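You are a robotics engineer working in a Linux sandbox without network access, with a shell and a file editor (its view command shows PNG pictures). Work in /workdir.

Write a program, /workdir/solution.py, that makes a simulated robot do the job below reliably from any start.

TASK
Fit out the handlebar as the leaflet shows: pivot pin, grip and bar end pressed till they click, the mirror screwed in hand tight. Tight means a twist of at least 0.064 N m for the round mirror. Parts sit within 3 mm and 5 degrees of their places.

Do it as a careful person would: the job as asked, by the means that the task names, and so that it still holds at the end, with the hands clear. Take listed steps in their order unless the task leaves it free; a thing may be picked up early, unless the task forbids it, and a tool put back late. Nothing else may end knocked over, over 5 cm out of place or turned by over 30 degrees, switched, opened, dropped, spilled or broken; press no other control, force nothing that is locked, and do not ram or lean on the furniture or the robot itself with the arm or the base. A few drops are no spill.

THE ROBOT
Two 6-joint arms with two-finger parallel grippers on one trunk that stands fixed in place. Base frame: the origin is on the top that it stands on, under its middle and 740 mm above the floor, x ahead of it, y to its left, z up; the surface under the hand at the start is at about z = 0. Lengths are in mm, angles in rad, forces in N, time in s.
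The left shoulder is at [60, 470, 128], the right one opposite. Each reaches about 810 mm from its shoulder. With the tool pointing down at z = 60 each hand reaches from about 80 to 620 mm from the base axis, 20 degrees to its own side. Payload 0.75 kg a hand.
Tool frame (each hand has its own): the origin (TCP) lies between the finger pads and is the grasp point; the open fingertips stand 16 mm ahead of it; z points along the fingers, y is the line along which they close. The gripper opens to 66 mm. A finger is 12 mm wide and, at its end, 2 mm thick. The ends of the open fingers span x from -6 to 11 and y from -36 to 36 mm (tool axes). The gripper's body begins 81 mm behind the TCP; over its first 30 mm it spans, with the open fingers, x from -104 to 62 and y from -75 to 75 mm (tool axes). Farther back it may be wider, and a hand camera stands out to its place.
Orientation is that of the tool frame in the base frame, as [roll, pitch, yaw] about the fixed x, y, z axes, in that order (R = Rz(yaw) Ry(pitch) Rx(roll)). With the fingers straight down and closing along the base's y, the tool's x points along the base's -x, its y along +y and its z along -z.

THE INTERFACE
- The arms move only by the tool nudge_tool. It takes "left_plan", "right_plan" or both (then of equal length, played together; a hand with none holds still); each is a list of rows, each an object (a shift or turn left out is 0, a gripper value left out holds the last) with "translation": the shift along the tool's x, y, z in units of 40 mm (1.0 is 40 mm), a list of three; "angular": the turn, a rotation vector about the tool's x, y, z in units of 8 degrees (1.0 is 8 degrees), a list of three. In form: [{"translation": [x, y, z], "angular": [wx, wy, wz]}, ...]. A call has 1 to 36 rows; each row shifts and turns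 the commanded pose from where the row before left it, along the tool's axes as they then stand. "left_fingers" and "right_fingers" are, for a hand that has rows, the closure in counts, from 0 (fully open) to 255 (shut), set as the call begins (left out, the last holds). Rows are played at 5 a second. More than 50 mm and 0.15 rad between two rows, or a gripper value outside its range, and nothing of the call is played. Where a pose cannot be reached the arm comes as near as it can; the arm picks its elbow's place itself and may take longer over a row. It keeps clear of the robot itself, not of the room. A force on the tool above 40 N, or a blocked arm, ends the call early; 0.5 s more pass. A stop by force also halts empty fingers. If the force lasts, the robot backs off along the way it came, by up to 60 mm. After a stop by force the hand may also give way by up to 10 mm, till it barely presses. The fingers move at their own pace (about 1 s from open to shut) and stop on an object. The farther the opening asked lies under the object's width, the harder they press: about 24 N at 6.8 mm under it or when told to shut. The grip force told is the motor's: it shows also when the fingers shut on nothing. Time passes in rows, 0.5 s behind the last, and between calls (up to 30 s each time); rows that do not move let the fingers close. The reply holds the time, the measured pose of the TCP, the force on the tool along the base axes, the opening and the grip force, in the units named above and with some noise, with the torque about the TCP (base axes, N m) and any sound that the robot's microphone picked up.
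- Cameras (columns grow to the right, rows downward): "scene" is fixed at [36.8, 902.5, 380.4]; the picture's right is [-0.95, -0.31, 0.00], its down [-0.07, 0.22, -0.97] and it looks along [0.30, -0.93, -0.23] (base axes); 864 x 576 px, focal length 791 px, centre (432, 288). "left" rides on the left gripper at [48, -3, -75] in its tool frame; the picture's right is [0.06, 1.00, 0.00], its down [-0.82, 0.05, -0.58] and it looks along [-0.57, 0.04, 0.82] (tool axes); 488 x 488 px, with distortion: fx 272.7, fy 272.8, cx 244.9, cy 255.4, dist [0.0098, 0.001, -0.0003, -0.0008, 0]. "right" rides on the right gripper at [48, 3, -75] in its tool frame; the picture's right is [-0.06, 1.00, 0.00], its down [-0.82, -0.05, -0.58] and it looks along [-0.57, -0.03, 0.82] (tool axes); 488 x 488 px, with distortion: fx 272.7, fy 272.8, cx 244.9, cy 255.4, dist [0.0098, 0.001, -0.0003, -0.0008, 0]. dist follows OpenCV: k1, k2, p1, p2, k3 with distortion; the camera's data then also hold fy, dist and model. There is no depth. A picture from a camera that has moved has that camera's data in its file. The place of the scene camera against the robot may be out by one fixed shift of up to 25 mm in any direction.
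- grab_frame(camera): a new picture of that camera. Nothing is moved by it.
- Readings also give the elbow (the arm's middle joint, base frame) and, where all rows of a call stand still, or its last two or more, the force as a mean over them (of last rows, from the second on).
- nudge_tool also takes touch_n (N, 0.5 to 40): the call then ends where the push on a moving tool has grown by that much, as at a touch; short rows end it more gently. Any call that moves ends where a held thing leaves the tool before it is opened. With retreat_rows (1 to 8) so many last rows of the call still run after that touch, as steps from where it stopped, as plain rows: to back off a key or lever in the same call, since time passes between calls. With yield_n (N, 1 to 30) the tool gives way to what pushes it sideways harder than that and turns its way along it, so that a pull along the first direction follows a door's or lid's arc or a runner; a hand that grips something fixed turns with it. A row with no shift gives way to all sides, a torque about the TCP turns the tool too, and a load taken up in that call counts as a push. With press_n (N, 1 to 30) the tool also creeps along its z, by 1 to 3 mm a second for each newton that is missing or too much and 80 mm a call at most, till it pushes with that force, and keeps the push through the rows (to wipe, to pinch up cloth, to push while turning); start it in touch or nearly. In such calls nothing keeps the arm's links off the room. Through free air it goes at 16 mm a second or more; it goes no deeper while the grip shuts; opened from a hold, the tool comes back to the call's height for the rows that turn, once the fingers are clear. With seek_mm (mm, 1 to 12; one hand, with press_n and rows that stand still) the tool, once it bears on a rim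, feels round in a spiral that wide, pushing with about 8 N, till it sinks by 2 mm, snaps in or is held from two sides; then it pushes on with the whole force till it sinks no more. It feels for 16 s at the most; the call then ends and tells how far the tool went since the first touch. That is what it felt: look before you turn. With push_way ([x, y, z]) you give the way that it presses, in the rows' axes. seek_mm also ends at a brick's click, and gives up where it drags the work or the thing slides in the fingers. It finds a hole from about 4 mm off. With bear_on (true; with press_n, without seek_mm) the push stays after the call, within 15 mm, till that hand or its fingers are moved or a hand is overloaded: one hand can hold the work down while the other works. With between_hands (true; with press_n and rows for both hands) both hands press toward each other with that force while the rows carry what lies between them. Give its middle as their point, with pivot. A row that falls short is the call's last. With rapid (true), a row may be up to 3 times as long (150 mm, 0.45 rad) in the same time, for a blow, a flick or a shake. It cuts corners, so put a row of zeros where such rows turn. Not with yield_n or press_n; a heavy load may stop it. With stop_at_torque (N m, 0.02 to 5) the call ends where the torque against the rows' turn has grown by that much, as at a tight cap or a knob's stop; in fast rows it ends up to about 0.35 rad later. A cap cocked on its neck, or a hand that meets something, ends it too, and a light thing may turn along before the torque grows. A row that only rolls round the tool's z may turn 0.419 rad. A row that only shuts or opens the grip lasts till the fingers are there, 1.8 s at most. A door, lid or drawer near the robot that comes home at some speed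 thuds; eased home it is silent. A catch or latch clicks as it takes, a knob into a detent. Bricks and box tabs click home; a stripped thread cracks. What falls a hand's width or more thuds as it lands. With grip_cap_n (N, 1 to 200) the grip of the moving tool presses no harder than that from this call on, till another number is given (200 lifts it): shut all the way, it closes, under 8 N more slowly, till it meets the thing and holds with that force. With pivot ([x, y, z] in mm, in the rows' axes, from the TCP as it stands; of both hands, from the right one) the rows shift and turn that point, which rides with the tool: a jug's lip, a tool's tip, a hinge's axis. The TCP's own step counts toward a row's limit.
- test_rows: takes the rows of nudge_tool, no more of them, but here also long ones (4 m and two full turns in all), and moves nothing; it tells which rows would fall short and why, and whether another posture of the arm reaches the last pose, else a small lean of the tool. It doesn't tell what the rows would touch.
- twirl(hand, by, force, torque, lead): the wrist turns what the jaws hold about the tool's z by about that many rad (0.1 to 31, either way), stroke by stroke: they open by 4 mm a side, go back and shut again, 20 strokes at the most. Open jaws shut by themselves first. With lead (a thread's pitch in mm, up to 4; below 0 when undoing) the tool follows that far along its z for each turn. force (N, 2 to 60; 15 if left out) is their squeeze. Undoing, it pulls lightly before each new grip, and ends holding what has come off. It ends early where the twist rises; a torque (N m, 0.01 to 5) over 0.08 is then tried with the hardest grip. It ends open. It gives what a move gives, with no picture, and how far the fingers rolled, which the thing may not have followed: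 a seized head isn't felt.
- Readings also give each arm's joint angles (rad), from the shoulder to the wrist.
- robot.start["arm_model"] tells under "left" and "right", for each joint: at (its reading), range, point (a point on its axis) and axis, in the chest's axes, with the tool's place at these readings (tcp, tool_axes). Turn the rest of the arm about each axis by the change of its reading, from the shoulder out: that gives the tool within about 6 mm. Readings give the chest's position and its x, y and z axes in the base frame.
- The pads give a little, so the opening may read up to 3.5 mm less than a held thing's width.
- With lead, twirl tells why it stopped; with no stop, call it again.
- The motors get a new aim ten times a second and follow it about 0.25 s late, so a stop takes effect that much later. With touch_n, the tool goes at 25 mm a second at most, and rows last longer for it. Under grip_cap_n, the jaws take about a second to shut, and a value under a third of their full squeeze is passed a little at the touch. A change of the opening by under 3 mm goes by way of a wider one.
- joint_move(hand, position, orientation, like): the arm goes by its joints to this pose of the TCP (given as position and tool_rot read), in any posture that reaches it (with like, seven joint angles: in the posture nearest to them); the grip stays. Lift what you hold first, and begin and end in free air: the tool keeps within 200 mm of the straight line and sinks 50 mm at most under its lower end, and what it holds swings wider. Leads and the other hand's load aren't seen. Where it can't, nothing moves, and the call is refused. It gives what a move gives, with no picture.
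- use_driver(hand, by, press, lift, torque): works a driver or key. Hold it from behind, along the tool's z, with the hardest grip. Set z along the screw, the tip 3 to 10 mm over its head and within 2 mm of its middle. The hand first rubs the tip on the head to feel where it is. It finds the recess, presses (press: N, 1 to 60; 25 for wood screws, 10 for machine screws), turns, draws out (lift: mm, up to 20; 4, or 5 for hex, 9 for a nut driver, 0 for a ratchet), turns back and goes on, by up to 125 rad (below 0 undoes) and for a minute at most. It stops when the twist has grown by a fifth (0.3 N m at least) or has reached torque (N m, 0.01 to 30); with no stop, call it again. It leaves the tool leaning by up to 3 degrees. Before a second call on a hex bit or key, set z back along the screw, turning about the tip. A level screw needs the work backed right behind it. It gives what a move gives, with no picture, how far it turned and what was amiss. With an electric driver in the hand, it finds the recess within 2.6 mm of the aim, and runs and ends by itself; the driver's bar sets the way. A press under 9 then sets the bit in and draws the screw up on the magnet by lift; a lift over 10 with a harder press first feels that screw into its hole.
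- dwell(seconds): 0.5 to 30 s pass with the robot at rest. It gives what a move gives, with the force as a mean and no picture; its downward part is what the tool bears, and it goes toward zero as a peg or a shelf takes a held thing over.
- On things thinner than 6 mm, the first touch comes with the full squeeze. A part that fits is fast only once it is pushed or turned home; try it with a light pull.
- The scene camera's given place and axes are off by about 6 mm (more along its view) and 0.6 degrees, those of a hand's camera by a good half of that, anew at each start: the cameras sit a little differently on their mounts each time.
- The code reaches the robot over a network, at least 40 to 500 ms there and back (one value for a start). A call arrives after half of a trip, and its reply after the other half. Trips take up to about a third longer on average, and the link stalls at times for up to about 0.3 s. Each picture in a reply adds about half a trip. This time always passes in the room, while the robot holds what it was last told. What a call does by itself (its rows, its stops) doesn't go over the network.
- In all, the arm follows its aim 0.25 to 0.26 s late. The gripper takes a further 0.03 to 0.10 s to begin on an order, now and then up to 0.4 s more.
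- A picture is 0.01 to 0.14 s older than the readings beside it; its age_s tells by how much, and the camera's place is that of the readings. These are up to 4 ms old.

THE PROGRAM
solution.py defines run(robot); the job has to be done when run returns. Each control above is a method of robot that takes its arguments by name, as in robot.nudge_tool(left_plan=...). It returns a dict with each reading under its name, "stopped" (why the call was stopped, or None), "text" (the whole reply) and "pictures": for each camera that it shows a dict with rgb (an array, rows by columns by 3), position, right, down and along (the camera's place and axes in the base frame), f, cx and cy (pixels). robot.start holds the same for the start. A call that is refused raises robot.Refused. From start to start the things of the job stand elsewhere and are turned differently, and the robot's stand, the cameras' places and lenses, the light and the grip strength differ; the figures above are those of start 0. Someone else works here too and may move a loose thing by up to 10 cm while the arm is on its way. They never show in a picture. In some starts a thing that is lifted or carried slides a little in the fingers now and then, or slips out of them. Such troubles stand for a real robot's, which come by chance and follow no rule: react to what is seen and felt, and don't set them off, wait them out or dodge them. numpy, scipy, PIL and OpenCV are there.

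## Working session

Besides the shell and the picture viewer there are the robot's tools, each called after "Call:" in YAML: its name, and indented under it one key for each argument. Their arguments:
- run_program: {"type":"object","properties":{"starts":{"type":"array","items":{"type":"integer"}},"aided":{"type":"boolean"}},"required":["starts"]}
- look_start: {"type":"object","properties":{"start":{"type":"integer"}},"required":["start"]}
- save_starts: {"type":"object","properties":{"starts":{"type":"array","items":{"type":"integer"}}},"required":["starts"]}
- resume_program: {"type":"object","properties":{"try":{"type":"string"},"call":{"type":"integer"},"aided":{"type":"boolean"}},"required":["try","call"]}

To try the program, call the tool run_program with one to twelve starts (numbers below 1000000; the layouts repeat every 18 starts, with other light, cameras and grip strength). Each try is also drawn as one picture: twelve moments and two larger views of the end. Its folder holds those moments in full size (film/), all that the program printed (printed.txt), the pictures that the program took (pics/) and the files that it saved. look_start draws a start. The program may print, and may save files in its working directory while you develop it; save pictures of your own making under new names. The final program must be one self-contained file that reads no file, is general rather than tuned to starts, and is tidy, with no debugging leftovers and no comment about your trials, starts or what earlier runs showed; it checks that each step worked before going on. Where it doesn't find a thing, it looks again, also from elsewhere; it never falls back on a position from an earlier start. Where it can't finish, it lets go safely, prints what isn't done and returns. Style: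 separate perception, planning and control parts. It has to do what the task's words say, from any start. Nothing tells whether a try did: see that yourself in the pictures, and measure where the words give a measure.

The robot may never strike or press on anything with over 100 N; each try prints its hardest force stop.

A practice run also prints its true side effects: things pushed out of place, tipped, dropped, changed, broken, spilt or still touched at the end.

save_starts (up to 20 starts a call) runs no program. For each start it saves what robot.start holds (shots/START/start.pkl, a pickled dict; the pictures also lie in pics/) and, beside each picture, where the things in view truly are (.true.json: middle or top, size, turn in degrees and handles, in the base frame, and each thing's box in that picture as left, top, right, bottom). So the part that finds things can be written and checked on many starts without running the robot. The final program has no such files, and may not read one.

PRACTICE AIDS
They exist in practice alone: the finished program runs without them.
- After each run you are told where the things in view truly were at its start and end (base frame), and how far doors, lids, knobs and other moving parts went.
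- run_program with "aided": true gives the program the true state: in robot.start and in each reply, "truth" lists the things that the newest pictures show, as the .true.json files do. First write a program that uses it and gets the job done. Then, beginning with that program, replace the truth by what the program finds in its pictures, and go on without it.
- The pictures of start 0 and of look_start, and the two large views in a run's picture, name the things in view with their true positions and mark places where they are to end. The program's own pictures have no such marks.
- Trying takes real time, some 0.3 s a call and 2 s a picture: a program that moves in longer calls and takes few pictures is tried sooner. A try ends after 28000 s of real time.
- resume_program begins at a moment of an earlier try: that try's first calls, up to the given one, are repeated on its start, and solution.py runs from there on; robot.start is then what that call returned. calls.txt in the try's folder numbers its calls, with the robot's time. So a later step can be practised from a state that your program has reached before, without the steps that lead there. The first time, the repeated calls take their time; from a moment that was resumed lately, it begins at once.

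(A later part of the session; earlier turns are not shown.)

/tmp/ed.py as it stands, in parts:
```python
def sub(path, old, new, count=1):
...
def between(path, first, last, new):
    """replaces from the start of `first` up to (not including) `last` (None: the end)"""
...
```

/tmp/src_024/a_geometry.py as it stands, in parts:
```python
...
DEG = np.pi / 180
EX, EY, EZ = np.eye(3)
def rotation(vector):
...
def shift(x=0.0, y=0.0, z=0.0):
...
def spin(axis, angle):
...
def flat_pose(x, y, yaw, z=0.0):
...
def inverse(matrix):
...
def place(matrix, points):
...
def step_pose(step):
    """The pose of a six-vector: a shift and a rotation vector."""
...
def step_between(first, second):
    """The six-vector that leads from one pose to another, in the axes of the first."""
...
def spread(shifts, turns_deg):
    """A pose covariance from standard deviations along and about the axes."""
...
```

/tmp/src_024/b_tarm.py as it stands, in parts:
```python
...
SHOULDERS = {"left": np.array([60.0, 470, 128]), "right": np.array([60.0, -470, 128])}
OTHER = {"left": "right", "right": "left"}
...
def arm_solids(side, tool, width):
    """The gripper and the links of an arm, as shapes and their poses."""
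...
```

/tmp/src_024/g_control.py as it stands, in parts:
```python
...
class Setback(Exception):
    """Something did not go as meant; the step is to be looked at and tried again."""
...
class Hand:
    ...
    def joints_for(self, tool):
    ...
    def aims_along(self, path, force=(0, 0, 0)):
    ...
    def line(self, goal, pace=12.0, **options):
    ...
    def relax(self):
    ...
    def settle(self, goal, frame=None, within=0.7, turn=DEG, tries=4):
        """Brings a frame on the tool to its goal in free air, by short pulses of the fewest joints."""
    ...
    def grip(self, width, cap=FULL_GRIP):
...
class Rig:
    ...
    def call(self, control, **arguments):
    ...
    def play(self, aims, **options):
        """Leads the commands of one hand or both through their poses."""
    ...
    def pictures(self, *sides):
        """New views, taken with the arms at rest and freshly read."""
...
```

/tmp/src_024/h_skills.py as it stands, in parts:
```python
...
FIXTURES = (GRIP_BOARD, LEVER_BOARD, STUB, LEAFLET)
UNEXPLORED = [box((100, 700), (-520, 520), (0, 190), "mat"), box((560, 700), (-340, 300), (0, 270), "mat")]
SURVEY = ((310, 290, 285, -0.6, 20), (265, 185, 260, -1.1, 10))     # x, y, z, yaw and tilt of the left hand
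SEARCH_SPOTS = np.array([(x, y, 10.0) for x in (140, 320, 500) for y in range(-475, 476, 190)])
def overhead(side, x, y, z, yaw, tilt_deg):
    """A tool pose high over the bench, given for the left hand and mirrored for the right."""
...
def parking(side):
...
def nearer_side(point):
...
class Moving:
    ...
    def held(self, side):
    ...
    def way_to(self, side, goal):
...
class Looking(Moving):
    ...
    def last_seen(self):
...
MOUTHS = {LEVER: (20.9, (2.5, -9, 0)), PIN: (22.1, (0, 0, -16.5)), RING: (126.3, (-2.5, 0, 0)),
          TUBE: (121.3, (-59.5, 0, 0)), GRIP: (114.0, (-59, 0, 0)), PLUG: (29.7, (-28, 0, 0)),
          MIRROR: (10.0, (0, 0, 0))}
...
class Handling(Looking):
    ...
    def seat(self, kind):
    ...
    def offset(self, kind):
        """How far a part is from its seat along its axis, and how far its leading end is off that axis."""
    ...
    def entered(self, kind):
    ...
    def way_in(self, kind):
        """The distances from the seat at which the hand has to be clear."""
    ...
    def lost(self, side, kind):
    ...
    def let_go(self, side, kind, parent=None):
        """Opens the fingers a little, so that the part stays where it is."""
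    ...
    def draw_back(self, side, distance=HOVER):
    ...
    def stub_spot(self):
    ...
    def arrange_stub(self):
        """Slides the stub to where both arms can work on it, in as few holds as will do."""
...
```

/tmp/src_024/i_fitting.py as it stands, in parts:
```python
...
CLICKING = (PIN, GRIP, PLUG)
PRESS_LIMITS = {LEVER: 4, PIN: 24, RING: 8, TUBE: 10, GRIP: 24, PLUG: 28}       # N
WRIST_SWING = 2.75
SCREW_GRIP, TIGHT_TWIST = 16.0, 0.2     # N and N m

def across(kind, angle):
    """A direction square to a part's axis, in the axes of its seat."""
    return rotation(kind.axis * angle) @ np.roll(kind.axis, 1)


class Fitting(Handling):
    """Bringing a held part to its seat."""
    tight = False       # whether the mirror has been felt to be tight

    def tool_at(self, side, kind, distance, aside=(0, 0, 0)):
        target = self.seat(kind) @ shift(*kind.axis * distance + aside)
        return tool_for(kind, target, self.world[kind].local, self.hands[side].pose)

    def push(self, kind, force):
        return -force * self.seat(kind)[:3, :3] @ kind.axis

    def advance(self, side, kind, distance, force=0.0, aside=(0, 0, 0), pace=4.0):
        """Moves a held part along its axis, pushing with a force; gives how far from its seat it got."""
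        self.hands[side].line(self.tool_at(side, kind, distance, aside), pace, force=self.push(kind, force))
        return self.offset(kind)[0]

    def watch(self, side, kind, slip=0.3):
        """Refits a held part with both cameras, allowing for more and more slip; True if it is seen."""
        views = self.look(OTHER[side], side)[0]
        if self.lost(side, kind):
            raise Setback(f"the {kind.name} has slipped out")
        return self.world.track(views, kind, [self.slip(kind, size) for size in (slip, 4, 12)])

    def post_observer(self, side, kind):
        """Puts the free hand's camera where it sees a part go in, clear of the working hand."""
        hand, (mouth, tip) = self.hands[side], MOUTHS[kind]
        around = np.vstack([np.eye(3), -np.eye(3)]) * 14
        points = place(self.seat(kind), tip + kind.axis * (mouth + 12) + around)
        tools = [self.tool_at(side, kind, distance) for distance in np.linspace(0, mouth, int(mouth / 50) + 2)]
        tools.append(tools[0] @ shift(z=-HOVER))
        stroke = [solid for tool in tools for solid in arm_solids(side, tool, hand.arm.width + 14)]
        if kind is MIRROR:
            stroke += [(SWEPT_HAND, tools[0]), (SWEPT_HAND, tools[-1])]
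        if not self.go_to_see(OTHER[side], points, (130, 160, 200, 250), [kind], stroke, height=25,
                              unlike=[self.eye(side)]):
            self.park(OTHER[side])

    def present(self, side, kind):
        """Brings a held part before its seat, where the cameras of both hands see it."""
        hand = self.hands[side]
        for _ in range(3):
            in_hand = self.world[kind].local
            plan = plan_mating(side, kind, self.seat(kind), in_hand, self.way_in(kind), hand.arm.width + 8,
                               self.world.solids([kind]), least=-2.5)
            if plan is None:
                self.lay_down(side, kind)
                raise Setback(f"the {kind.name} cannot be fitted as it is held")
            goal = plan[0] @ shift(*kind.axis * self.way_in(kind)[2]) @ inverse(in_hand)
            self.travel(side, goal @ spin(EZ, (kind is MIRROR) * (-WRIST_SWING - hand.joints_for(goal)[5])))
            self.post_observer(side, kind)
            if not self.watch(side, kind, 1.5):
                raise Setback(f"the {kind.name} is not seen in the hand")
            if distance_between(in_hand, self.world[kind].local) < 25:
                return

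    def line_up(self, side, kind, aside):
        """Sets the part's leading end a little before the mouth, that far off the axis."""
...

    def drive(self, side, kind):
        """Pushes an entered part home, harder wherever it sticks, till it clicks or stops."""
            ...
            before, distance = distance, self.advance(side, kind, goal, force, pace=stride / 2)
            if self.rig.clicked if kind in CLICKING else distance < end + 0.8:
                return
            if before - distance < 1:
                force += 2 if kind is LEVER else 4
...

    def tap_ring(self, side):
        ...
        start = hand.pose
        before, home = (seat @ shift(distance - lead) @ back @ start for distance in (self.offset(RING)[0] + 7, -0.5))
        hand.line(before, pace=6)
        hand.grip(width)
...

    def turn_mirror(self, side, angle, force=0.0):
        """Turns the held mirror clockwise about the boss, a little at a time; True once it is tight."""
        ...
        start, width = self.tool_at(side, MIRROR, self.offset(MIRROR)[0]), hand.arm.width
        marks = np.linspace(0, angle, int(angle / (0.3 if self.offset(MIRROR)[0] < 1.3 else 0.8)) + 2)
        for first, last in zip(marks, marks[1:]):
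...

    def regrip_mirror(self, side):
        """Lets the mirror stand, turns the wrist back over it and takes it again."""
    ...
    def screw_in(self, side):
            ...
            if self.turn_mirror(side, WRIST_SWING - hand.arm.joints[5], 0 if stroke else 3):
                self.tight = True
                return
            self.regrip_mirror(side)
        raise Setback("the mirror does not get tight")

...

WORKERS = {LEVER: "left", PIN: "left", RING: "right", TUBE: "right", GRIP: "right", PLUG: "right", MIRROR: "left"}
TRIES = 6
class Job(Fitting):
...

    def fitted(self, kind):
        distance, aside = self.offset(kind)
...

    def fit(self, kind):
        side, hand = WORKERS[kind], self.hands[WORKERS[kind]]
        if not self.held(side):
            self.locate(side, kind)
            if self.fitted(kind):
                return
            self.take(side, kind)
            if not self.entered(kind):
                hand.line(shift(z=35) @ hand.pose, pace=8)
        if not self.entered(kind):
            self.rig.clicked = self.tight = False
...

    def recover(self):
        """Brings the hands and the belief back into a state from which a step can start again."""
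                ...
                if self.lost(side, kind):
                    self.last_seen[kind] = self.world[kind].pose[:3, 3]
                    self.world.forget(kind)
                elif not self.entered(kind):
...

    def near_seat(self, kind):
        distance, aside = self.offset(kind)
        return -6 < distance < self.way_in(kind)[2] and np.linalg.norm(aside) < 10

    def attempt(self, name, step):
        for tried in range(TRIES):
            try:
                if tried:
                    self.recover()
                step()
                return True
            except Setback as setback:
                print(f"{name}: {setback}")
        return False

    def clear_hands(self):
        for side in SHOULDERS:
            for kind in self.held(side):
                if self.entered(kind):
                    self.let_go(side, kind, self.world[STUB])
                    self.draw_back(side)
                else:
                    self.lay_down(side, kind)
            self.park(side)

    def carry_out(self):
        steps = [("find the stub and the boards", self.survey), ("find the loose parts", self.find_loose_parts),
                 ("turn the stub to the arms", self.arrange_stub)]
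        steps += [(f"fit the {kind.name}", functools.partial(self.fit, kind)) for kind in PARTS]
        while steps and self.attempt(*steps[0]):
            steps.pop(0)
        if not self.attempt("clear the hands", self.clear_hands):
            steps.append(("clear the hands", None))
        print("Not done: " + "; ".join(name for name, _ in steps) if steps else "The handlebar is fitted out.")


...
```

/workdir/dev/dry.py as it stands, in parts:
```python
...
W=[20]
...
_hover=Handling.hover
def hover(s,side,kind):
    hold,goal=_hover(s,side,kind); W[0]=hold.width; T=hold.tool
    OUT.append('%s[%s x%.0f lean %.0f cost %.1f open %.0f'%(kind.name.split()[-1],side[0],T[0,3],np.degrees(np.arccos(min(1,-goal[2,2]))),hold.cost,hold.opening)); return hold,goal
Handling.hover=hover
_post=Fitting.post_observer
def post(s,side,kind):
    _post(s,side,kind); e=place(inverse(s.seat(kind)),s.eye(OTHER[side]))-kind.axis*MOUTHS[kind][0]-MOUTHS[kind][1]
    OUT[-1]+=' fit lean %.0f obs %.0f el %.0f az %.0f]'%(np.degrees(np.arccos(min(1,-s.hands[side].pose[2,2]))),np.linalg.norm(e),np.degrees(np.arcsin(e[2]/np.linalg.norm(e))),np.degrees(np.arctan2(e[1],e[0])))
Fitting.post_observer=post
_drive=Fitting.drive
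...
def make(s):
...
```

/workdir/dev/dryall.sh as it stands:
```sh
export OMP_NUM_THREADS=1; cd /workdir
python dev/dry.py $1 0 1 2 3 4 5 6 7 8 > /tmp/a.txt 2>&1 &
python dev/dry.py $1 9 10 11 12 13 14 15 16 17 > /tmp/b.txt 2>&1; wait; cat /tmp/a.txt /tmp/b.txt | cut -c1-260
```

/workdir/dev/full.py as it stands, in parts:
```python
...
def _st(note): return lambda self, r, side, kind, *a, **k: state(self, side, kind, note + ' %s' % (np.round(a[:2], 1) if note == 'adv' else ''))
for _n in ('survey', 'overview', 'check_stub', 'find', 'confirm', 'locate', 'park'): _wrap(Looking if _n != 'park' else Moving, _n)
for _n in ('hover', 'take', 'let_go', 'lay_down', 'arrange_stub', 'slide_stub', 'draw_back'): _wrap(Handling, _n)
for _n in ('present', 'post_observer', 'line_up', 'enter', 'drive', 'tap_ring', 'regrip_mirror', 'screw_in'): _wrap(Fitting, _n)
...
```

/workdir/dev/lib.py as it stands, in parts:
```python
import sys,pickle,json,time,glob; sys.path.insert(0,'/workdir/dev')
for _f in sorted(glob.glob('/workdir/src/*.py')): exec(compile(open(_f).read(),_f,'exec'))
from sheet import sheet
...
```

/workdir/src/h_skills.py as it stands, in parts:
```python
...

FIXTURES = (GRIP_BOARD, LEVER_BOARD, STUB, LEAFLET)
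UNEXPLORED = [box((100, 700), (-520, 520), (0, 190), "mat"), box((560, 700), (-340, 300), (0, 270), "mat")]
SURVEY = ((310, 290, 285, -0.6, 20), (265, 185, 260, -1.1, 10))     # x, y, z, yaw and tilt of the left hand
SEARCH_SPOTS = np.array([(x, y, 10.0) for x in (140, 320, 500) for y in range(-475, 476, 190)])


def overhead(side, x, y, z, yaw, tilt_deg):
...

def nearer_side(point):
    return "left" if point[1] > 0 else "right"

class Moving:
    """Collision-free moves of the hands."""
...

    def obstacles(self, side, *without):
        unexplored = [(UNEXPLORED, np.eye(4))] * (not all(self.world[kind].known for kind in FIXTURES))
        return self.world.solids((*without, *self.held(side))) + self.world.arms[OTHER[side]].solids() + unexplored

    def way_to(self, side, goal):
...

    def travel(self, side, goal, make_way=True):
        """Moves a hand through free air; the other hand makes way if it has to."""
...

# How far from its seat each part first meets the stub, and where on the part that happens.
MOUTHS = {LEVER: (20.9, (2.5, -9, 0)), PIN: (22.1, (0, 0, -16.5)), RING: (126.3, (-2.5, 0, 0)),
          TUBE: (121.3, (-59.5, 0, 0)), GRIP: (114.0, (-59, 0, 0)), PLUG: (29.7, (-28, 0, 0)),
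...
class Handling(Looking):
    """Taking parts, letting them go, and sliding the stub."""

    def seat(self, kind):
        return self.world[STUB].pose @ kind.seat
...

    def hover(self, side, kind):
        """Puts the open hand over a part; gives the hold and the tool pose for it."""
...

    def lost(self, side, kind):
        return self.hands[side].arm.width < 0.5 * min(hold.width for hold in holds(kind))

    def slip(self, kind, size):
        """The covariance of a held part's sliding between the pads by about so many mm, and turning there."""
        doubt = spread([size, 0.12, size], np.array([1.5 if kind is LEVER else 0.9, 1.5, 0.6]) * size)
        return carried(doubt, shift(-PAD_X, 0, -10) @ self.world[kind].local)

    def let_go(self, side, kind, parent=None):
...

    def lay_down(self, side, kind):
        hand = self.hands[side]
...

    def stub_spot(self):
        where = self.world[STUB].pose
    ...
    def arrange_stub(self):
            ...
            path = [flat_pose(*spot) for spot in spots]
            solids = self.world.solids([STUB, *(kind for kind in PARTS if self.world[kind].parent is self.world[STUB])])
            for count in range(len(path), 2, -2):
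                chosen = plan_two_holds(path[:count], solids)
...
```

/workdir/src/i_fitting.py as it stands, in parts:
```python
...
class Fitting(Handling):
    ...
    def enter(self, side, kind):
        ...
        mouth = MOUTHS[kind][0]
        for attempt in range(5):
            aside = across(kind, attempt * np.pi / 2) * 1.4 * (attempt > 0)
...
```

```bash
cd /workdir; python - <<'EOF'
exec(open('/tmp/ed.py').read())
sub(H,'''FIXTURES = (GRIP_BOARD, LEVER_BOARD, STUB, LEAFLET)
''','''FIXTURES = (GRIP_BOARD, LEVER_BOARD, STUB, LEAFLET)
WORKERS = {LEVER: "left", PIN: "left", RING: "right", TUBE: "right", GRIP: "right", PLUG: "right", MIRROR: "left"}
''')
sub(H,'''SEARCH_SPOTS = np.array([(x, y, 10.0) for x in (140, 320, 500) for y in range(-475, 476, 190)])
''','''SEARCH_SPOTS = np.array([(x, y, 10.0) for x in (140, 320, 500) for y in range(-475, 476, 190)])
CLOSE_RANGES, WIDE_RANGES = (170, 200, 240), (370, 330, 420)
''')
between(H,'def nearer_side(point):','class Moving:','''def side_for(kind, point):
    """The arm that looks for a thing at a point: the one that is to fit it, unless the other is much nearer."""
    bias = {"left": 200, "right": -200}.get(WORKERS.get(kind), 0)
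    return "left" if point[1] + bias > 0 else "right"


''')
sub(H,'''    def obstacles(self, side, *without):
        unexplored = [(UNEXPLORED, np.eye(4))] * (not all(self.world[kind].known for kind in FIXTURES))
        return self.world.solids((*without, *self.held(side))) + self.world.arms[OTHER[side]].solids() + unexplored
''','''    def holder(self, kind):
        return next((side for side in SHOULDERS if kind in self.held(side)), None)

    def obstacles(self, side):
        unexplored = [(UNEXPLORED, np.eye(4))] * (not all(self.world[kind].known for kind in FIXTURES))
        return self.world.solids(self.held(side)) + self.world.arms[OTHER[side]].solids() + unexplored
''')
between(H,'    def travel(self, side, goal, make_way=True):','# How far from its seat','''    def reach(self, side, goal, make_way=True):
        """Moves a hand through free air; the other, if empty, makes way if it has to. False if there is no way."""
        path, other = self.way_to(side, goal), OTHER[side]
        if not path and make_way and not self.held(other) and self.reach(other, parking(other), make_way=False):
            path = self.way_to(side, goal)
        if path:
            self.hands[side].travel(path)
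        return bool(path)

    def travel(self, side, goal, make_way=True):
        if not self.reach(side, goal, make_way):
            raise Setback(f"no free way for the {side} hand")

    def park(self, side):
        """Takes an empty hand out of the way."""
        if not self.held(side) and distance_between(self.hands[side].pose, parking(side)) > 30:
            self.travel(side, parking(side))


class Looking(Moving):
    """Finding things and keeping track of them."""

    def look(self, *sides):
        """Takes pictures and refits the fixtures to them; gives the views, and whether the stub was in one."""
        views = self.rig.pictures(*sides)
        seen = {kind for kind in (STUB, LEVER_BOARD, GRIP_BOARD) for side, view in views.items()
                if self.world[kind].known and self.world.observe(view, side, kind).taken}
        return views, STUB in seen

    def sees(self, kind, *sides):
        return refind(self.world, self.look(*sides)[0], kind)

    def eye(self, side, tool=None):
        arm = self.world.arms[side]
        return place(arm.pose if tool is None else tool, arm.mount[:3, 3])

    def go_to_see(self, side, kind, points, ranges, height, unlike=(), reserved=()):
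        """Takes a hand's camera to where it sees points of a thing; False if there is no such place."""
        unlike = list(unlike)
        for _ in range(3):
            covers = [*self.world.solids((kind, STAND)), *self.world.arms[OTHER[side]].solids(), *reserved]
            solids = [*self.obstacles(side), *reserved]
            goal = plan_vantage(self.world.arms[side], np.array(points), ranges, solids, covers, height, unlike)
            if goal is None or self.reach(side, goal):
                return goal is not None
            unlike.append(self.eye(side, goal))
        return False

    def go_to_study(self, side, kind, where, height, unlike):
        points = place(where, part_points(kind))
        ranges = CLOSE_RANGES if kind in PARTS else WIDE_RANGES
        return self.go_to_see(side, kind, points[::len(points) // 24 + 1], ranges, height, unlike)

    def overview(self, side, spot, height=70, unlike=()):
        """Looks at the bench round a spot and checks the fixtures; gives the views and what was seen."""
        if abs(spot[1]) < 250:
            self.park(OTHER[side])
        points = spot + 90 * np.array([0 * EZ, EX, EY, -EX, -EY])
        if not self.go_to_see(side, STUB, points, WIDE_RANGES, height, unlike):
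            return {}, []
        views = self.rig.pictures(side)
        return views, [kind for kind in FIXTURES if recognise(self.world, views, kind)]

    def survey(self):
        """Finds the fixtures, and has both cameras see the stub so that both arms agree on it."""
        witnesses = set()
        for spot in SURVEY:
            for side in SHOULDERS:
                self.travel(side, overhead(side, *spot))
            views = self.rig.pictures(*SHOULDERS)
            witnesses |= {kind: recognise(self.world, views, kind) for kind in FIXTURES}[STUB]
        for kind in FIXTURES:
            if not self.world[kind].known:
                self.find(kind)
        for side in sorted(set(SHOULDERS) - witnesses):
            if not self.check_stub(side):
                raise Setback("the stub is not seen")

    def check_stub(self, side):
        """Sees the stub anew with one camera, also where it has been moved; False if it is not seen."""
        eyes = []
        while len(eyes) < 3 and STUB not in self.overview(side, self.world[STUB].position, unlike=eyes)[1]:
            eyes.append(self.eye(side))
        return len(eyes) < 3

    def find(self, kind):
        """Searches the bench outward from where a thing was last, steeply and then more aslant."""
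        near = np.r_[np.clip(self.world[kind].position[:2], BENCH[0] + 100, BENCH[1] - 100), 10]
        spots = [near, *SEARCH_SPOTS[np.argsort(np.linalg.norm(SEARCH_SPOTS - near, axis=1))]]
        rounds = [(65, spots[:4]), (45, spots[:3]), (65, spots[4:]), (45, spots[3:])]
        decoys = []
        for height, spot in [(height, spot) for height, some in rounds for spot in some]:
            side = side_for(None, spot)
            views, seen = self.overview(side, spot, height)
            if kind in seen:
                return
            for sighting in sightings(self.world, views[side], side, kind)[:3] if views else ():
                point = sighting.spot[:3, 3]
                merits = [merit + 0.05 for decoy, merit in decoys if np.linalg.norm(point - decoy) < 25]
                if sighting.merit > max(merits, default=WEAK_MERIT):
                    if self.confirm(kind, sighting):
                        return
                    decoys.append((point, sighting.merit))
        raise Setback(f"the {kind.name} was not found")

    def confirm(self, kind, sighting):
        """Looks at a sighting from two sides, and adopts the thing if it is there."""
        side, eyes = side_for(None, sighting.pose[:3, 3]), []
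        for height in (65, 45):
            if self.go_to_study(side, kind, sighting.pose, height, eyes):
                best = best_sighting(self.world, self.look(side)[0], kind, FAIR_MERIT if kind in PARTS else SURE_MERIT)
                if best:
                    adopt(self.world, kind, best)
                    return True
                eyes.append(self.eye(side))
        return False

    def study(self, kind):
        """Takes a close look, or two, at where a part is believed to be; True if it is there."""
        body, eyes = self.world[kind], []
        while body.known and len(eyes) < 2:
            side = side_for(kind, body.position)
            self.world.loosen(kind, spread(1.5, 1))
            if self.go_to_study(side, kind, body.pose, 55, eyes) and self.sees(kind, side):
                return True
            eyes.append(self.eye(side))
        return False

    def locate(self, kind):
        """Makes sure where a part lies: by a close look where it is believed to be, else by a search."""
        if not self.study(kind):
            self.find(kind)
            self.study(kind)


''')
sub(H,'MOUTHS = {LEVER: (20.9, (2.5, -9, 0))','MOUTHS = {LEVER: (20.9, (-8.9, -9, 0))')
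sub(H,'''    """Taking parts, letting them go, and sliding the stub."""

''','''    """Taking parts, passing them on and letting them go, and sliding the stub."""

    def __init__(self, robot):
        super().__init__(robot)
        self.tried = {kind: [] for kind in PARTS}       # the tool poses at which each part has been gripped

''')
between(H,'    def hover(self, side, kind):','    def lost(self','''    def mating(self, side, kind, in_hand, width, least):
        return plan_mating(side, kind, self.seat(kind), in_hand, self.way_in(kind), width + 8,
                           self.world.solids([kind]), least)

    def mating_as_held(self, side, kind):
        return self.mating(side, kind, self.world[kind].local, self.hands[side].arm.width, -2.5)

    def fitting_holds(self, side, kind):
        """The holds in which an arm can bring a part to its seat, with the cost of that."""
        plans = [(hold, self.mating(side, kind, inverse(hold.tool), hold.width, 0.5)) for hold in holds(kind)]
        return [replace(hold, cost=hold.cost + plan[1]) for hold, plan in plans if plan]

    def pick_plan(self, side, kind, options):
        giver = self.world.arms[OTHER[side]].solids() if self.holder(kind) else []
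        return plan_pick(side, kind, self.world[kind].pose, options, self.world.solids([kind]) + giver,
                         self.tried[kind])

    def hover(self, side, kind, options):
        """Puts the open hand before a part, and gives the hold for it."""
        body = self.world[kind]
        for _ in range(3):
            hold = self.pick_plan(side, kind, options)
            if hold is None:
                raise Setback(f"no way to take the {kind.name}")
            planned = body.pose @ hold.tool
            self.travel(side, planned @ shift(z=-HOVER))
            if not self.sees(kind, side):
                raise Setback(f"the {kind.name} is not where it was")
            if distance_between(body.pose @ hold.tool, planned) < 8:
                return hold
        raise Setback(f"the {kind.name} does not stay put")

    def take(self, side, kind, options):
        hand, hold = self.hands[side], self.hover(side, kind, options)
        goal = self.world[kind].pose @ hold.tool
        other = [(shape, shift(z=FAR) @ where) for shape, where in self.world.arms[OTHER[side]].solids()]
        if clearances(side, shift(z=FAR) @ goal[None], hand_balls(OPEN), other)[0] < 15:
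            self.park(OTHER[side])
        self.tried[kind].append(goal)
        hand.grip(hold.opening)
        hand.line(goal @ shift(z=-14))
        hand.settle(goal @ shift(z=-14), within=1.2, tries=3)
        hand.line(goal, pace=6)
        hand.settle(goal, within=0.9, tries=3)
        hand.grip(0)
        if abs(hand.arm.width - hold.width + 1) > 3.5:
            self.world.loosen(kind, spread(4, 4))
            hand.grip(hold.opening)
            hand.line(goal @ shift(z=-HOVER))
            raise Setback(f"the fingers missed the {kind.name}")
        pads = shift(PAD_X, 0, 10)
        slip = step_between(goal @ pads, hand.pose @ pads) * (1, 0, 1, kind is LEVER, 1, 0)
        in_hand = inverse(hold.tool @ pads @ step_pose(slip) @ inverse(pads))
        self.world.put(kind, hand.pose @ in_hand, np.zeros((6, 6)), hand.arm)
        self.world.loosen(kind, self.slip(kind, 1.5) + spread(0.4, 0))

    def pick_up(self, kind):
        """Takes a part, in a hold in which it can be fitted if there is one."""
        worker = WORKERS[kind]
        for side, fitting in ((worker, True), (OTHER[worker], True), (OTHER[worker], False), (worker, False)):
            options = self.fitting_holds(side, kind) if fitting else all_holds(kind)
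            if self.pick_plan(side, kind, options):
                self.take(side, kind, options)
                if not self.entered(kind):
                    self.hands[side].line(shift(z=LIFT) @ self.hands[side].pose, pace=8)
                return self.check_grip(side, kind)
        raise Setback(f"no way to take the {kind.name}")

    def pass_on(self, side, kind):
        """Lays a part down, or hands it to the other arm, so that it can be taken in a better way."""
        fitting = {taker: self.fitting_holds(taker, kind) for taker in SHOULDERS}
        for takers in (fitting, {OTHER[side]: all_holds(kind)}):
            if self.hand_over(side, kind, takers[OTHER[side]]):
                return
            if self.lay_down(side, kind, takers):
                return self.locate(kind)
        raise Setback(f"the {kind.name} cannot be fitted as it is held")

    def fetch(self, kind):
        """Gets a part that has been located into a hand that can fit it; gives that hand's side."""
        for _ in range(6):
            side = self.holder(kind)
            if side is None:
                self.pick_up(kind)
            elif self.entered(kind) or self.mating_as_held(side, kind):
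                return side
            else:
                self.pass_on(side, kind)
        raise Setback(f"the {kind.name} is not got into a fit hold")

    def hand_over(self, side, kind, options):
        """Passes a part to the other hand in the air; False if that can take it in none of these holds."""
        hand = self.hands[side]
        goal, options = plan_offer(side, kind, self.world[kind].local, hand.arm.width, self.world.solids([kind]), options)
        if goal is None:
            return False
        self.park(OTHER[side])
        self.travel(side, goal)
        self.check_grip(side, kind)
        self.world.loosen(kind, self.slip(kind, 2))
        self.take(OTHER[side], kind, options)
        hand.grip(hand.arm.width + 14)
        self.draw_back(side)
        return True

    def lay_down(self, side, kind, takers=None):
        """Lays a part on the mat; False if there is no room, or none where one of the takers gets at it."""
        hand = self.hands[side]
        goal = plan_lay_down(side, kind, self.world[kind].local, hand.arm.width, self.world.solids([kind]), takers)
        if goal is None:
            return False
        self.travel(side, shift(z=LIFT) @ goal)
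        hand.line(goal, pace=6)
        self.let_go(side, kind)
        self.draw_back(side)
        self.world.loosen(kind, spread(4, 4))
        return True

''')
between(H,'    def lost(self','    def slip(self','''    def lost(self, side, kind):
        return self.hands[side].arm.width < 0.5 * min(hold.width for hold in all_holds(kind))

    def check_grip(self, side, kind):
        if self.lost(side, kind):
            raise Setback(f"the {kind.name} has slipped out")

''')
sub(H,'''        self.last_seen[kind] = self.world[kind].pose[:3, 3]
''','')
between(H,'''    def lay_down(self, side, kind):''','    def stub_spot(self)','')
sub(H,'''            solids = self.world.solids([STUB, *(kind for kind in PARTS if self.world[kind].parent is self.world[STUB])])
''','''            riders = [kind for kind in PARTS if self.world[kind].parent is self.world[STUB]]
            solids = self.world.solids([STUB, *riders])
''')

# ---------------- fitting
between(I,'def across(kind, angle):','    def push(self','''def across(kind, angle):
    """A direction square to a part's axis, in the axes of its seat; the lever's slot is tight only in height."""
    return rotation(kind.axis * angle) @ np.roll(kind.axis, 1) * ((0.3, 1, 1) if kind is LEVER else 1)


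def cant(kind, distance):
    """How a part is turned on its way in: the lever meets its slot with one corner first."""
    tip = np.array(MOUTHS[kind][1])
    return shift(*tip) @ spin(EZ, (kind is LEVER) * np.clip(distance - 8, 0, 8) * DEG) @ shift(*-tip)


class Fitting(Handling):
    """Bringing a held part to its seat."""
    tight = False       # whether the mirror has been felt to be tight

    def tool_at(self, side, kind, distance, aside=(0, 0, 0)):
        target = self.seat(kind) @ shift(*kind.axis * distance + aside) @ cant(kind, distance)
        return tool_for(kind, target, self.world[kind].local, self.hands[side].pose)

''')
between(I,'    def watch(self','    def drive(self','''    def watch(self, side, kind, slip=0.3):
        """Refits a held part, allowing for more and more slip; True if it is seen."""
        views = self.look(OTHER[side], side)[0]
        if kind is MIRROR:
            del views[side]     # its own hand's camera has only the head in view, edge on
        self.check_grip(side, kind)
        return self.world.track(views, kind, [self.slip(kind, size) for size in (slip, 4, 12)]) > 0

    def post_observer(self, side, kind, eyes):
        """Puts the free hand's camera at a new place from which it sees a part go in, clear of the working hand."""
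        hand, (mouth, tip) = self.hands[side], MOUTHS[kind]
        around = np.vstack([np.eye(3), -np.eye(3), 3 * kind.axis]) * 14
        points = place(self.seat(kind), tip + kind.axis * (mouth + 12) + around)
        tools = [self.tool_at(side, kind, distance) for distance in np.linspace(0, mouth, int(mouth / 50) + 2)]
        tools.append(tools[0] @ shift(z=-HOVER))
        stroke = [solid for tool in tools for solid in arm_solids(side, tool, hand.arm.width + 14)]
        if kind is MIRROR:
            stroke += [(SWEPT_HAND, tools[0]), (SWEPT_HAND, tools[-1])]
        if not self.go_to_see(OTHER[side], kind, points, (130, 160, 200, 250), 25, [self.eye(side), *eyes], stroke):
            self.park(OTHER[side])
        eyes.append(self.eye(OTHER[side]))

    def present(self, side, kind, eyes):
        """Brings a held part before its seat, where the cameras of both hands see it."""
        hand = self.hands[side]
        for _ in range(3):
            in_hand, plan = self.world[kind].local, self.mating_as_held(side, kind)
            if plan is None:
                raise Setback(f"the {kind.name} has turned in the fingers")
            goal = plan[0] @ shift(*kind.axis * self.way_in(kind)[2]) @ inverse(in_hand)
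            self.travel(side, goal @ spin(EZ, (kind is MIRROR) * (-WRIST_SWING - hand.joints_for(goal)[5])))
            self.post_observer(side, kind, eyes)
            if self.watch(side, kind, 1.5) and distance_between(in_hand, self.world[kind].local) < 25:
                return
        raise Setback(f"the {kind.name} is not seen at rest in the hand")

    def line_up(self, side, kind, aside):
        """Sets the part's leading end a little before the mouth, that far off the axis."""
        hand, (mouth, tip) = self.hands[side], MOUTHS[kind]
        for _ in range(3):
            distance, miss = self.offset(kind)
            far = distance > mouth + 12 or np.linalg.norm(miss - aside) > 4.5
            goal = self.tool_at(side, kind, mouth + (9 if far else 3), aside)
            if far or distance_between(hand.pose, goal) > 4:
                hand.line(goal, pace=6)
            if not far:
                hand.settle(goal, self.seat(kind) @ shift(*tip + kind.axis * mouth), 0.55 + kind.axis + SLACK[kind])
            self.watch(side, kind)
            if not far and np.linalg.norm((self.offset(kind)[1] - aside) / (1 + SLACK[kind])) < 0.9:
                return

    def wiggle(self, side, kind, aside):
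        """Feels round for the mouth under a light push."""
        hand, distance = self.hands[side], self.offset(kind)[0] - 1
        spiral = [aside + across(kind, angle) * (1 + angle / 5) for angle in np.linspace(0, 5 * np.pi, 30)]
        path = [self.tool_at(side, kind, distance, spot) for spot in (*spiral, aside)]
        self.rig.play({hand: hand.aims_along(path, self.push(kind, 2.5))})

    def enter(self, side, kind):
        """Gets the part's leading end in, by tries round the spot where the mouth is seen from ever new sides."""
        mouth, eyes = MOUTHS[kind][0], []
        self.present(side, kind, eyes)
        for attempt, angle in enumerate(np.array([0, 0, 2, 1, 3]) * np.pi / 2):
            if attempt or kind is MIRROR:
                self.post_observer(side, kind, eyes)
                self.watch(side, kind)
            aside = 2.5 * SLACK[kind] + across(kind, angle) * 0.6 * min(attempt, 2)
            self.line_up(side, kind, aside)
            if self.advance(side, kind, mouth - 5, 1.5, aside) > mouth - 3.5:
                self.wiggle(side, kind, aside)
                self.advance(side, kind, mouth - 6, 2.5, aside)
            self.watch(side, kind, 1)
            if self.entered(kind):
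                return
            self.advance(side, kind, mouth + 7, aside=aside)
            self.watch(side, kind, 1)
        raise Setback(f"the {kind.name} does not go in")

''')
sub(I,'''WRIST_SWING = 2.75''','''SLACK = {kind: EX * (kind is LEVER) for kind in PARTS}      # the way in which a mouth is wider than its part
WRIST_SWING = 2.75''')
sub(I,'''            if self.rig.clicked if kind in CLICKING else distance < end + 0.8:
                return
''','''            if force > 15:
                self.world.loosen(STUB, flat_spread(0.7, 0.3))
            if self.rig.clicked if kind in CLICKING else distance < end + 0.8:
                return
''')
sub(I,'''        before, home = (seat @ shift(distance - lead) @ back @ start for distance in (self.offset(RING)[0] + 7, -0.5))
''','''        before, home = (seat @ shift(x - lead) @ back @ start for x in (self.offset(RING)[0] + 7, -0.5))
''')
sub(I,'int(angle / (0.3 if','int(abs(angle) / (0.3 if')
sub(I,'''                self.tight = True
                return
            self.regrip_mirror(side)''','''                self.tight = self.offset(MIRROR)[0] < 3
                if self.tight:
                    return
                self.turn_mirror(side, -min(0.6, hand.arm.joints[5] + WRIST_SWING))
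            self.regrip_mirror(side)''')
between(I,'WORKERS = {LEVER','    def fitted(self','''TRIES = 8


class Job(Fitting):
    def find_loose_parts(self):
        for kind in (LEVER, PIN):
            if not self.world[kind].known:
                self.world[kind].lead = self.world[LEVER_BOARD].position
                self.find(kind)

''')
between(I,'    def fit(self, kind):','        if kind is MIRROR:\n            self.screw_in','''    def fit(self, kind):
        if not self.holder(kind):
            self.locate(kind)
            if self.fitted(kind):
                return
        side = self.fetch(kind)
        if not self.entered(kind):
            self.rig.clicked = self.tight = False
            self.enter(side, kind)
''')
between(I,'    def recover(self):','    def attempt(self','''    def near_seat(self, kind):
        distance, aside = self.offset(kind)
        return -6 < distance < self.way_in(kind)[2] and np.linalg.norm(aside) < 10

    def steady_hand(self, side):
        """Brings a hand out of touch, and notes what it has lost."""
        hand = self.hands[side]
        for kind in self.held(side):
            if self.lost(side, kind) and self.entered(kind):
                self.world.put(kind, self.world[kind].pose, spread(3, 3), self.world[STUB])
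            elif self.lost(side, kind):
                self.world.forget(kind)
            elif self.near_seat(kind) and not self.entered(kind):
                self.advance(side, kind, self.way_in(kind)[2])
            else:
                hand.relax()
        if not self.held(side) and hand.arm.width < OPEN - 3:
            hand.grip(hand.arm.width + 10)
            self.draw_back(side, 25)

    def recover(self):
        """Brings the hands and the belief back into a state from which a step can start again."""
        self.rig.call("dwell", seconds=1.5)
        for side in SHOULDERS:
            self.steady_hand(side)
        stub, free = self.world[STUB], [side for side in SHOULDERS if not self.held(side)]
        if stub.known:
            before = stub.pose
            self.world.loosen(STUB, flat_spread(1.5, 0.7))
            if not self.look(*SHOULDERS)[1] and not self.check_stub(free[0]):
                self.find(STUB)
            if distance_between(before, stub.pose) > 30 and len(free) == 2:
                self.arrange_stub()

''')
sub(I,'''                else:
                    self.lay_down(side, kind)
            self.park(side)''','''                elif not self.lay_down(side, kind):
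                    raise Setback(f"no room to lay the {kind.name} down")
        for side in SHOULDERS:
            self.park(side)''')
sub(I,'''        while steps and self.attempt''','''        steps += [("check the lever", functools.partial(self.fit, LEVER))]
        while steps and self.attempt''')
EOF
python dev/names.py <(cat src/*.py) 2>&1 | tail -20; sed -n '/^class Job/,$p' src/i_fitting.py | sed -n 1,45p
```

```text
unused local points in lever_holds
unused local kind in rolls
unused local covers in plan_vantage
unused local turns in plan_lay_down
unused local tool in lambda
unused local giver in plan_offer
unused local along in sliding_forces
unused local corners in paths
unused local first in play
unused local side in held
unused local views in survey
unused local side in fitting_holds
unused local places in slide_stub
unused local hand in post_observer
unused local distance in wiggle
unused local seat in turn_mirror
unused local start in turn_mirror
unused globals []
unused methods []
long lines [1882, 2216]
class Job(Fitting):
    def find_loose_parts(self):
        for kind in (LEVER, PIN):
            if not self.world[kind].known:
                self.world[kind].lead = self.world[LEVER_BOARD].position
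                self.find(kind)

    def fitted(self, kind):
        distance, aside = self.offset(kind)
        if kind in (*CLICKING, MIRROR):
            return self.entered(kind) and distance < 4.5 and (self.tight if kind is MIRROR else self.rig.clicked)
        return abs(distance) < 2.2 and np.linalg.norm(aside) < 2.5 and self.slant(kind) < 5 * DEG

    def fit(self, kind):
        if not self.holder(kind):
            self.locate(kind)
            if self.fitted(kind):
                return
        side = self.fetch(kind)
        if not self.entered(kind):
            self.rig.clicked = self.tight = False
            self.enter(side, kind)
        if kind is MIRROR:
            self.screw_in(side)
        else:
            self.drive(side, kind)
            self.watch(side, kind, 1)
            if not self.entered(kind):
                raise Setback(f"the {kind.name} has gone astray")
        self.let_go(side, kind, self.world[STUB])
        if kind is RING:
            self.tap_ring(side)
        self.draw_back(side)
        self.world.loosen(kind, spread(2 * kind.axis, 0))
        if not (self.sees(kind, OTHER[side], side) and self.fitted(kind)):
            raise Setback(f"the {kind.name} is not home")

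    def near_seat(self, kind):
        distance, aside = self.offset(kind)
        return -6 < distance < self.way_in(kind)[2] and np.linalg.norm(aside) < 10

    def steady_hand(self, side):
        """Brings a hand out of touch, and notes what it has lost."""
        hand = self.hands[side]
        for kind in self.held(side):
```

```bash
cd /workdir; python - <<'EOF'
exec(open('/tmp/ed.py').read())
sub(I,'for attempt, angle in enumerate(np.array([0, 0, 2, 1, 3]) * np.pi / 2):','for attempt in range(5):')
sub(I,'across(kind, angle) * 0.6 * min(attempt, 2)','across(kind, attempt * 2 * np.pi / 3) * 1.4 * (attempt > 1)')
sub(H,'        if abs(spot[1]) < 250:\n','        if spot[1] * np.sign(SHOULDERS[side][1]) < 250:\n')
sub(H,'''        hand = self.hands[side]
        goal, options = plan_offer(side, kind, self.world[kind].local, hand.arm.width, self.world.solids([kind]), options)
''','''        hand, solids = self.hands[side], self.world.solids([kind])
        goal, options = plan_offer(side, kind, self.world[kind].local, hand.arm.width, solids, options)
''')
P='/workdir/dev/dry.py'
sub(P,'''def hover(s,side,kind):
    hold,goal=_hover(s,side,kind); W[0]=hold.width; T=hold.tool''','''def hover(s,side,kind,options):
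    hold=_hover(s,side,kind,options); goal=s.world[kind].pose@hold.tool; W[0]=hold.width; T=hold.tool''')
sub(P,'hold.cost,hold.opening)); return hold,goal','hold.cost,hold.opening)); return hold')
sub(P,'''def post(s,side,kind):
    _post(s,side,kind);''','''def post(s,side,kind,eyes):
    _post(s,side,kind,eyes);''')
sub(P,"Handling.hover=hover\n","""Handling.hover=hover
for _n in ('hand_over','lay_down'):
    def _f(s,*a,_g=getattr(Handling,_n),_n=_n):
        t=time.time(); r=_g(s,*a); OUT.append('%s=%s(%.0fs)'%(_n.upper(),r,time.time()-t)); return r
    setattr(Handling,_n,_f)
""")
P='/workdir/dev/full.py'
sub(P,"'confirm', 'locate', 'park')","'confirm', 'locate', 'study', 'park')")
sub(P,"('hover', 'take', 'let_go',","('hover', 'take', 'pick_up', 'pass_on', 'hand_over', 'let_go',")
EOF
cat src/*.py | awk 'length>120{print NR": "$0}'; time bash dev/dryall.sh
```

```text
1882:             rows = {hand.side + "_plan": (plan + [{"translation": [0, 0, 0]}] * count)[first:min(first + MAX_ROWS, count)]
START 0 The handlebar is fitted out.
     slide->[281. -42. -39.] slide->[249. -39. -78.] lever[l x74 lean 0 cost 1.3 open 26 fit lean 0 obs 236 el 40 az -83] pin[l x2 lean 0 cost 0.2 open 31 fit lean 0 obs 211 el 41 az 60] 62s {'rows': 1658}
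START 1 The handlebar is fitted out.
     slide->[257. -10. -99.] lever[l x63 lean 26 cost 1.2 open 18 fit lean 9 obs 239 el 27 az -42] pin[l x1 lean 0 cost 0.2 open 31 fit lean 0 obs 169 el 32 az -63] 73s {'rows': 1620}
START 2 The handlebar is fitted out.
     slide->[229. -15. -98.] slide->[255. -17. -86.] lever[l x73 lean 12 cost 0.4 open 26 fit lean 9 obs 236 el 40 az -75] pin[l x0 lean 15 cost 0.4 open 31 fit lean 15 obs 171 el 42 az 68] 53s {'rows': 1596}
START 3 The handlebar is fitted out.
     slide->[256. -16. -83.] lever[l x66 lean 0 cost 0.0 open 26 fit lean 0 obs 236 el 40 az -77] pin[l x2 lean 0 cost 0.2 open 31 fit lean 0 obs 209 el 30 az -61] 47s {'rows': 1475}
START 4 The handlebar is fitted out.
     slide->[267. -10. -94.] lever[l x64 lean 22 cost 0.3 open 26 fit lean 9 obs 241 el 16 az -29] pin[l x1 lean 0 cost 0.2 open 31 fit lean 0 obs 169 el 32 az -68] 54s {'rows': 1446}
START 5 The handlebar is fitted out.
     slide->[254.  -4. -85.] lever[l x66 lean 14 cost 0.1 open 26 fit lean 0 obs 236 el 40 az -76] pin[l x6 lean 15 cost 0.9 open 31 fit lean 15 obs 169 el 32 az -77] 48s {'rows': 1483}
START 6 The handlebar is fitted out.
     slide->[270. -10. -42.] slide->[255.  -8. -86.] lever[l x66 lean 8 cost 0.1 open 26 fit lean 0 obs 236 el 40 az -74] pin[l x3 lean 0 cost 0.2 open 31 fit lean 0 obs 209 el 30 az -58] 49s {'rows': 1631}
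START 7 The handlebar is fitted out.
     slide->[256.  -5. -85.] lever[l x66 lean 0 cost 0.1 open 26 fit lean 0 obs 236 el 40 az -76] pin[l x3 lean 0 cost 0.2 open 31 fit lean 0 obs 205 el 20 az -59] 45s {'rows': 1425}
START 8 The handlebar is fitted out.
     slide->[236. -15. -77.] lever[l x66 lean 0 cost 0.0 open 26 fit lean 0 obs 237 el 16 az -47] pin[l x-1 lean 0 cost 0.2 open 31 fit lean 0 obs 209 el 30 az -67] 48s {'rows': 1514}
START 9 The handlebar is fitted out.
     slide->[302. -17. -17.] slide->[255.  -8. -86.] lever[l x66 lean 6 cost 0.3 open 26 fit lean 0 obs 236 el 40 az -74] pin[l x3 lean 0 cost 0.2 open 31 fit lean 0 obs 205 el 20 az -58] 62s {'rows': 1735}
START 10 The handlebar is fitted out.
     slide->[266.  -9. -92.] lever[l x64 lean 9 cost 0.6 open 18 fit lean 9 obs 238 el 27 az -49] pin[l x0 lean 0 cost 0.2 open 31 fit lean 0 obs 169 el 32 az -70] 54s {'rows': 1385}
START 11 The handlebar is fitted out.
     slide->[254.  -8. -87.] lever[l x66 lean 0 cost 0.1 open 26 fit lean 0 obs 236 el 40 az -74] pin[l x2 lean 0 cost 0.2 open 31 fit lean 0 obs 205 el 20 az -3] 51s {'rows': 1361}
START 12 fit the bar end: no way to take the bar end
Not done: fit the bar end; fit the mirror; check the lever
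     slide->[309. -20. 161.] slide->[255. -10. -88.] 38s {'rows': 1135}
START 13 The handlebar is fitted out.
     slide->[254.  -9. -83.] lever[l x61 lean 18 cost 1.0 open 26 fit lean 18 obs 249 el 15 az -3] pin[l x2 lean 0 cost 0.2 open 31 fit lean 0 obs 209 el 30 az -61] 46s {'rows': 1389}
START 14 fit the bar end: no way to take the bar end
Not done: fit the bar end; fit the mirror; check the lever
     slide->[256. -11. -88.] 36s {'rows': 878}
START 15 The handlebar is fitted out.
     slide->[255.  -7. -87.] lever[l x66 lean 5 cost 0.2 open 26 fit lean 0 obs 236 el 40 az -74] pin[l x3 lean 0 cost 0.2 open 31 fit lean 0 obs 209 el 30 az -57] 48s {'rows': 1453}
START 16 The handlebar is fitted out.
     slide->[ 249.   22. -142.] slide->[247.  11. -80.] lever[l x57 lean 9 cost 0.7 open 26 fit lean 9 obs 236 el 28 az -61] pin[l x0 lean 15 cost 0.4 open 31 fit lean 15 obs 169 el 32 az 62] 49s {'rows': 1583}
START 17 The handlebar is fitted out.
     slide->[255.  -8. -87.] lever[l x66 lean 0 cost 0.0 open 26 fit lean 0 obs 236 el 40 az -74] pin[l x2 lean 0 cost 0.2 open 31 fit lean 0 obs 209 el 30 az -57] 45s {'rows': 1401}
real	8m3.344s
user	14m57.397s
sys	0m11.751s
```

```bash
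cd /workdir; cat > /tmp/t1.py <<'EOF'
import sys; sys.argv=['x']; __name__='m'
exec(open('/workdir/dev/dry.py').read())
for s in (12,14,13):
    job=make(s); w=job.world; w.put(STUB,flat_pose(*WORKING_SPOT),spread(1,1))
    for k in (LEVER,PIN,RING,TUBE,GRIP): w.put(k,job.seat(k),spread(1,1),w[STUB])
    p=w[PLUG].pose; print(s,'plug at',p[:3,3],'from shoulder',np.linalg.norm(p[:2,3]-SHOULDERS['right'][:2]))
    opts=job.fitting_holds('right',PLUG); print(len(opts))
    tools,costs=approaches(PLUG,opts,36); tools=p@tools; ok=np.isfinite(strain('right',tools).max(1)); print('reachable',ok.sum())
    for name,balls in (('open',hand_balls(40)),('closed',hand_balls(31))):
      for label,solids in (('all',w.solids([PLUG])),('no stand',w.solids([PLUG,STAND]))):
        g=clearances('right',tools[ok].reshape(-1,4,4),balls,solids).reshape(-1,4).min(1); print(name,label,np.sort(g)[::-1][:6])
EOF
OMP_NUM_THREADS=1 python /tmp/t1.py; grep -h -A3 "post_observer left brake" runs/024_start1[0-4]/log.txt | grep -v "call " | head -5; mkdir -p /tmp/old && cd /tmp/old && sed "s#/workdir/src/#/tmp/src_024/#" /workdir/dev/lib.py > lib.py && git -C /workdir status 2>/dev/null | head -1; python - <<'EOF'
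import pickle,glob,numpy as np
exec(open('/tmp/old/lib.py').read())
for run in sorted(glob.glob('/workdir/runs/024_start*'))[:8]:
    L=open(run+'/log.txt').read().split('\n'); i=[k for k,l in enumerate(L) if 'post_observer left brake' in l]
    if not i: continue
    tag=[l.split()[3] for l in L[i[0]:] if ' see ' in l and '_r' in l][0]
    d=pickle.load(open(run+'/ov/'+tag+'.pkl','rb')); eye=(d['arms']['right'][0]@d['mount'])[:3,3]; e=place(inverse(d['bodies']['handlebar stub']@LEVER.seat),eye)-(0,12,0)
    print(run[-11:],tag,np.linalg.norm(e).round(),np.degrees(np.arcsin(e[2]/np.linalg.norm(e))).round(),np.degrees(np.arctan2(e[1],e[0])).round())
EOF
```

```text
12 plug at [ 199.81 -450.83   29.  ] from shoulder 141.1158917692656
14
reachable 225
open all [-0.44 -0.52 -0.52 -1.04 -1.08 -1.35]
open no stand [5.12 5.12 4.94 4.92 4.92 4.91]
closed all [-1.72 -1.79 -2.47 -2.47 -2.69 -2.7 ]
closed no stand [2.61 2.35 2.34 2.3  2.3  2.3 ]
14 plug at [ 198.75 -441.65   29.  ] from shoulder 141.6138879271704
14
reachable 220
open all [-0.44 -0.52 -1.04 -1.08 -1.35 -1.42]
open no stand [5.12 5.12 4.94 4.92 4.92 4.91]
closed all [-1.72 -1.79 -2.47 -2.47 -2.5  -2.69]
closed no stand [2.61 2.35 2.34 2.3  2.3  2.3 ]
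13 plug at [ 186.33 -362.91   29.  ] from shoulder 165.60850089489264
14
reachable 211
open all [4.9  4.9  3.46 3.35 3.35 3.33]
open no stand [5.12 5.12 4.94 4.92 4.92 4.91]
closed all [ 2.3   0.9   0.79  0.79  0.4  -0.62]
closed no stand [2.61 2.35 2.34 2.3  2.3  2.3 ]
[85 277s] > post_observer left brake lever
[89 290s]   see 089_r handlebar stub OK sup 0.78 n 325 like 0.72 S moved [-1.9  3.9 -0. ] [ 0.6  0.2 -0.4]
--
[85 332s] > post_observer left brake lever
[89 354s]   see 089_r handlebar stub OK sup 0.79 n 396 like 0.80  moved [-0.9 -0.1  0.7] [0.3 0.1 0.2]
024_start11 089_r 250.0 27.0 -36.0
024_start12 089_r 243.0 26.0 -48.0
024_start13 066_r 242.0 27.0 -56.0
024_start14 124_r 240.0 27.0 -52.0
024_start15 064_r 247.0 26.0 -37.0
024_start16 086_r 245.0 38.0 -42.0
024_start17 111_r 247.0 27.0 -36.0
/024_start2 091_r 242.0 27.0 -57.0
```

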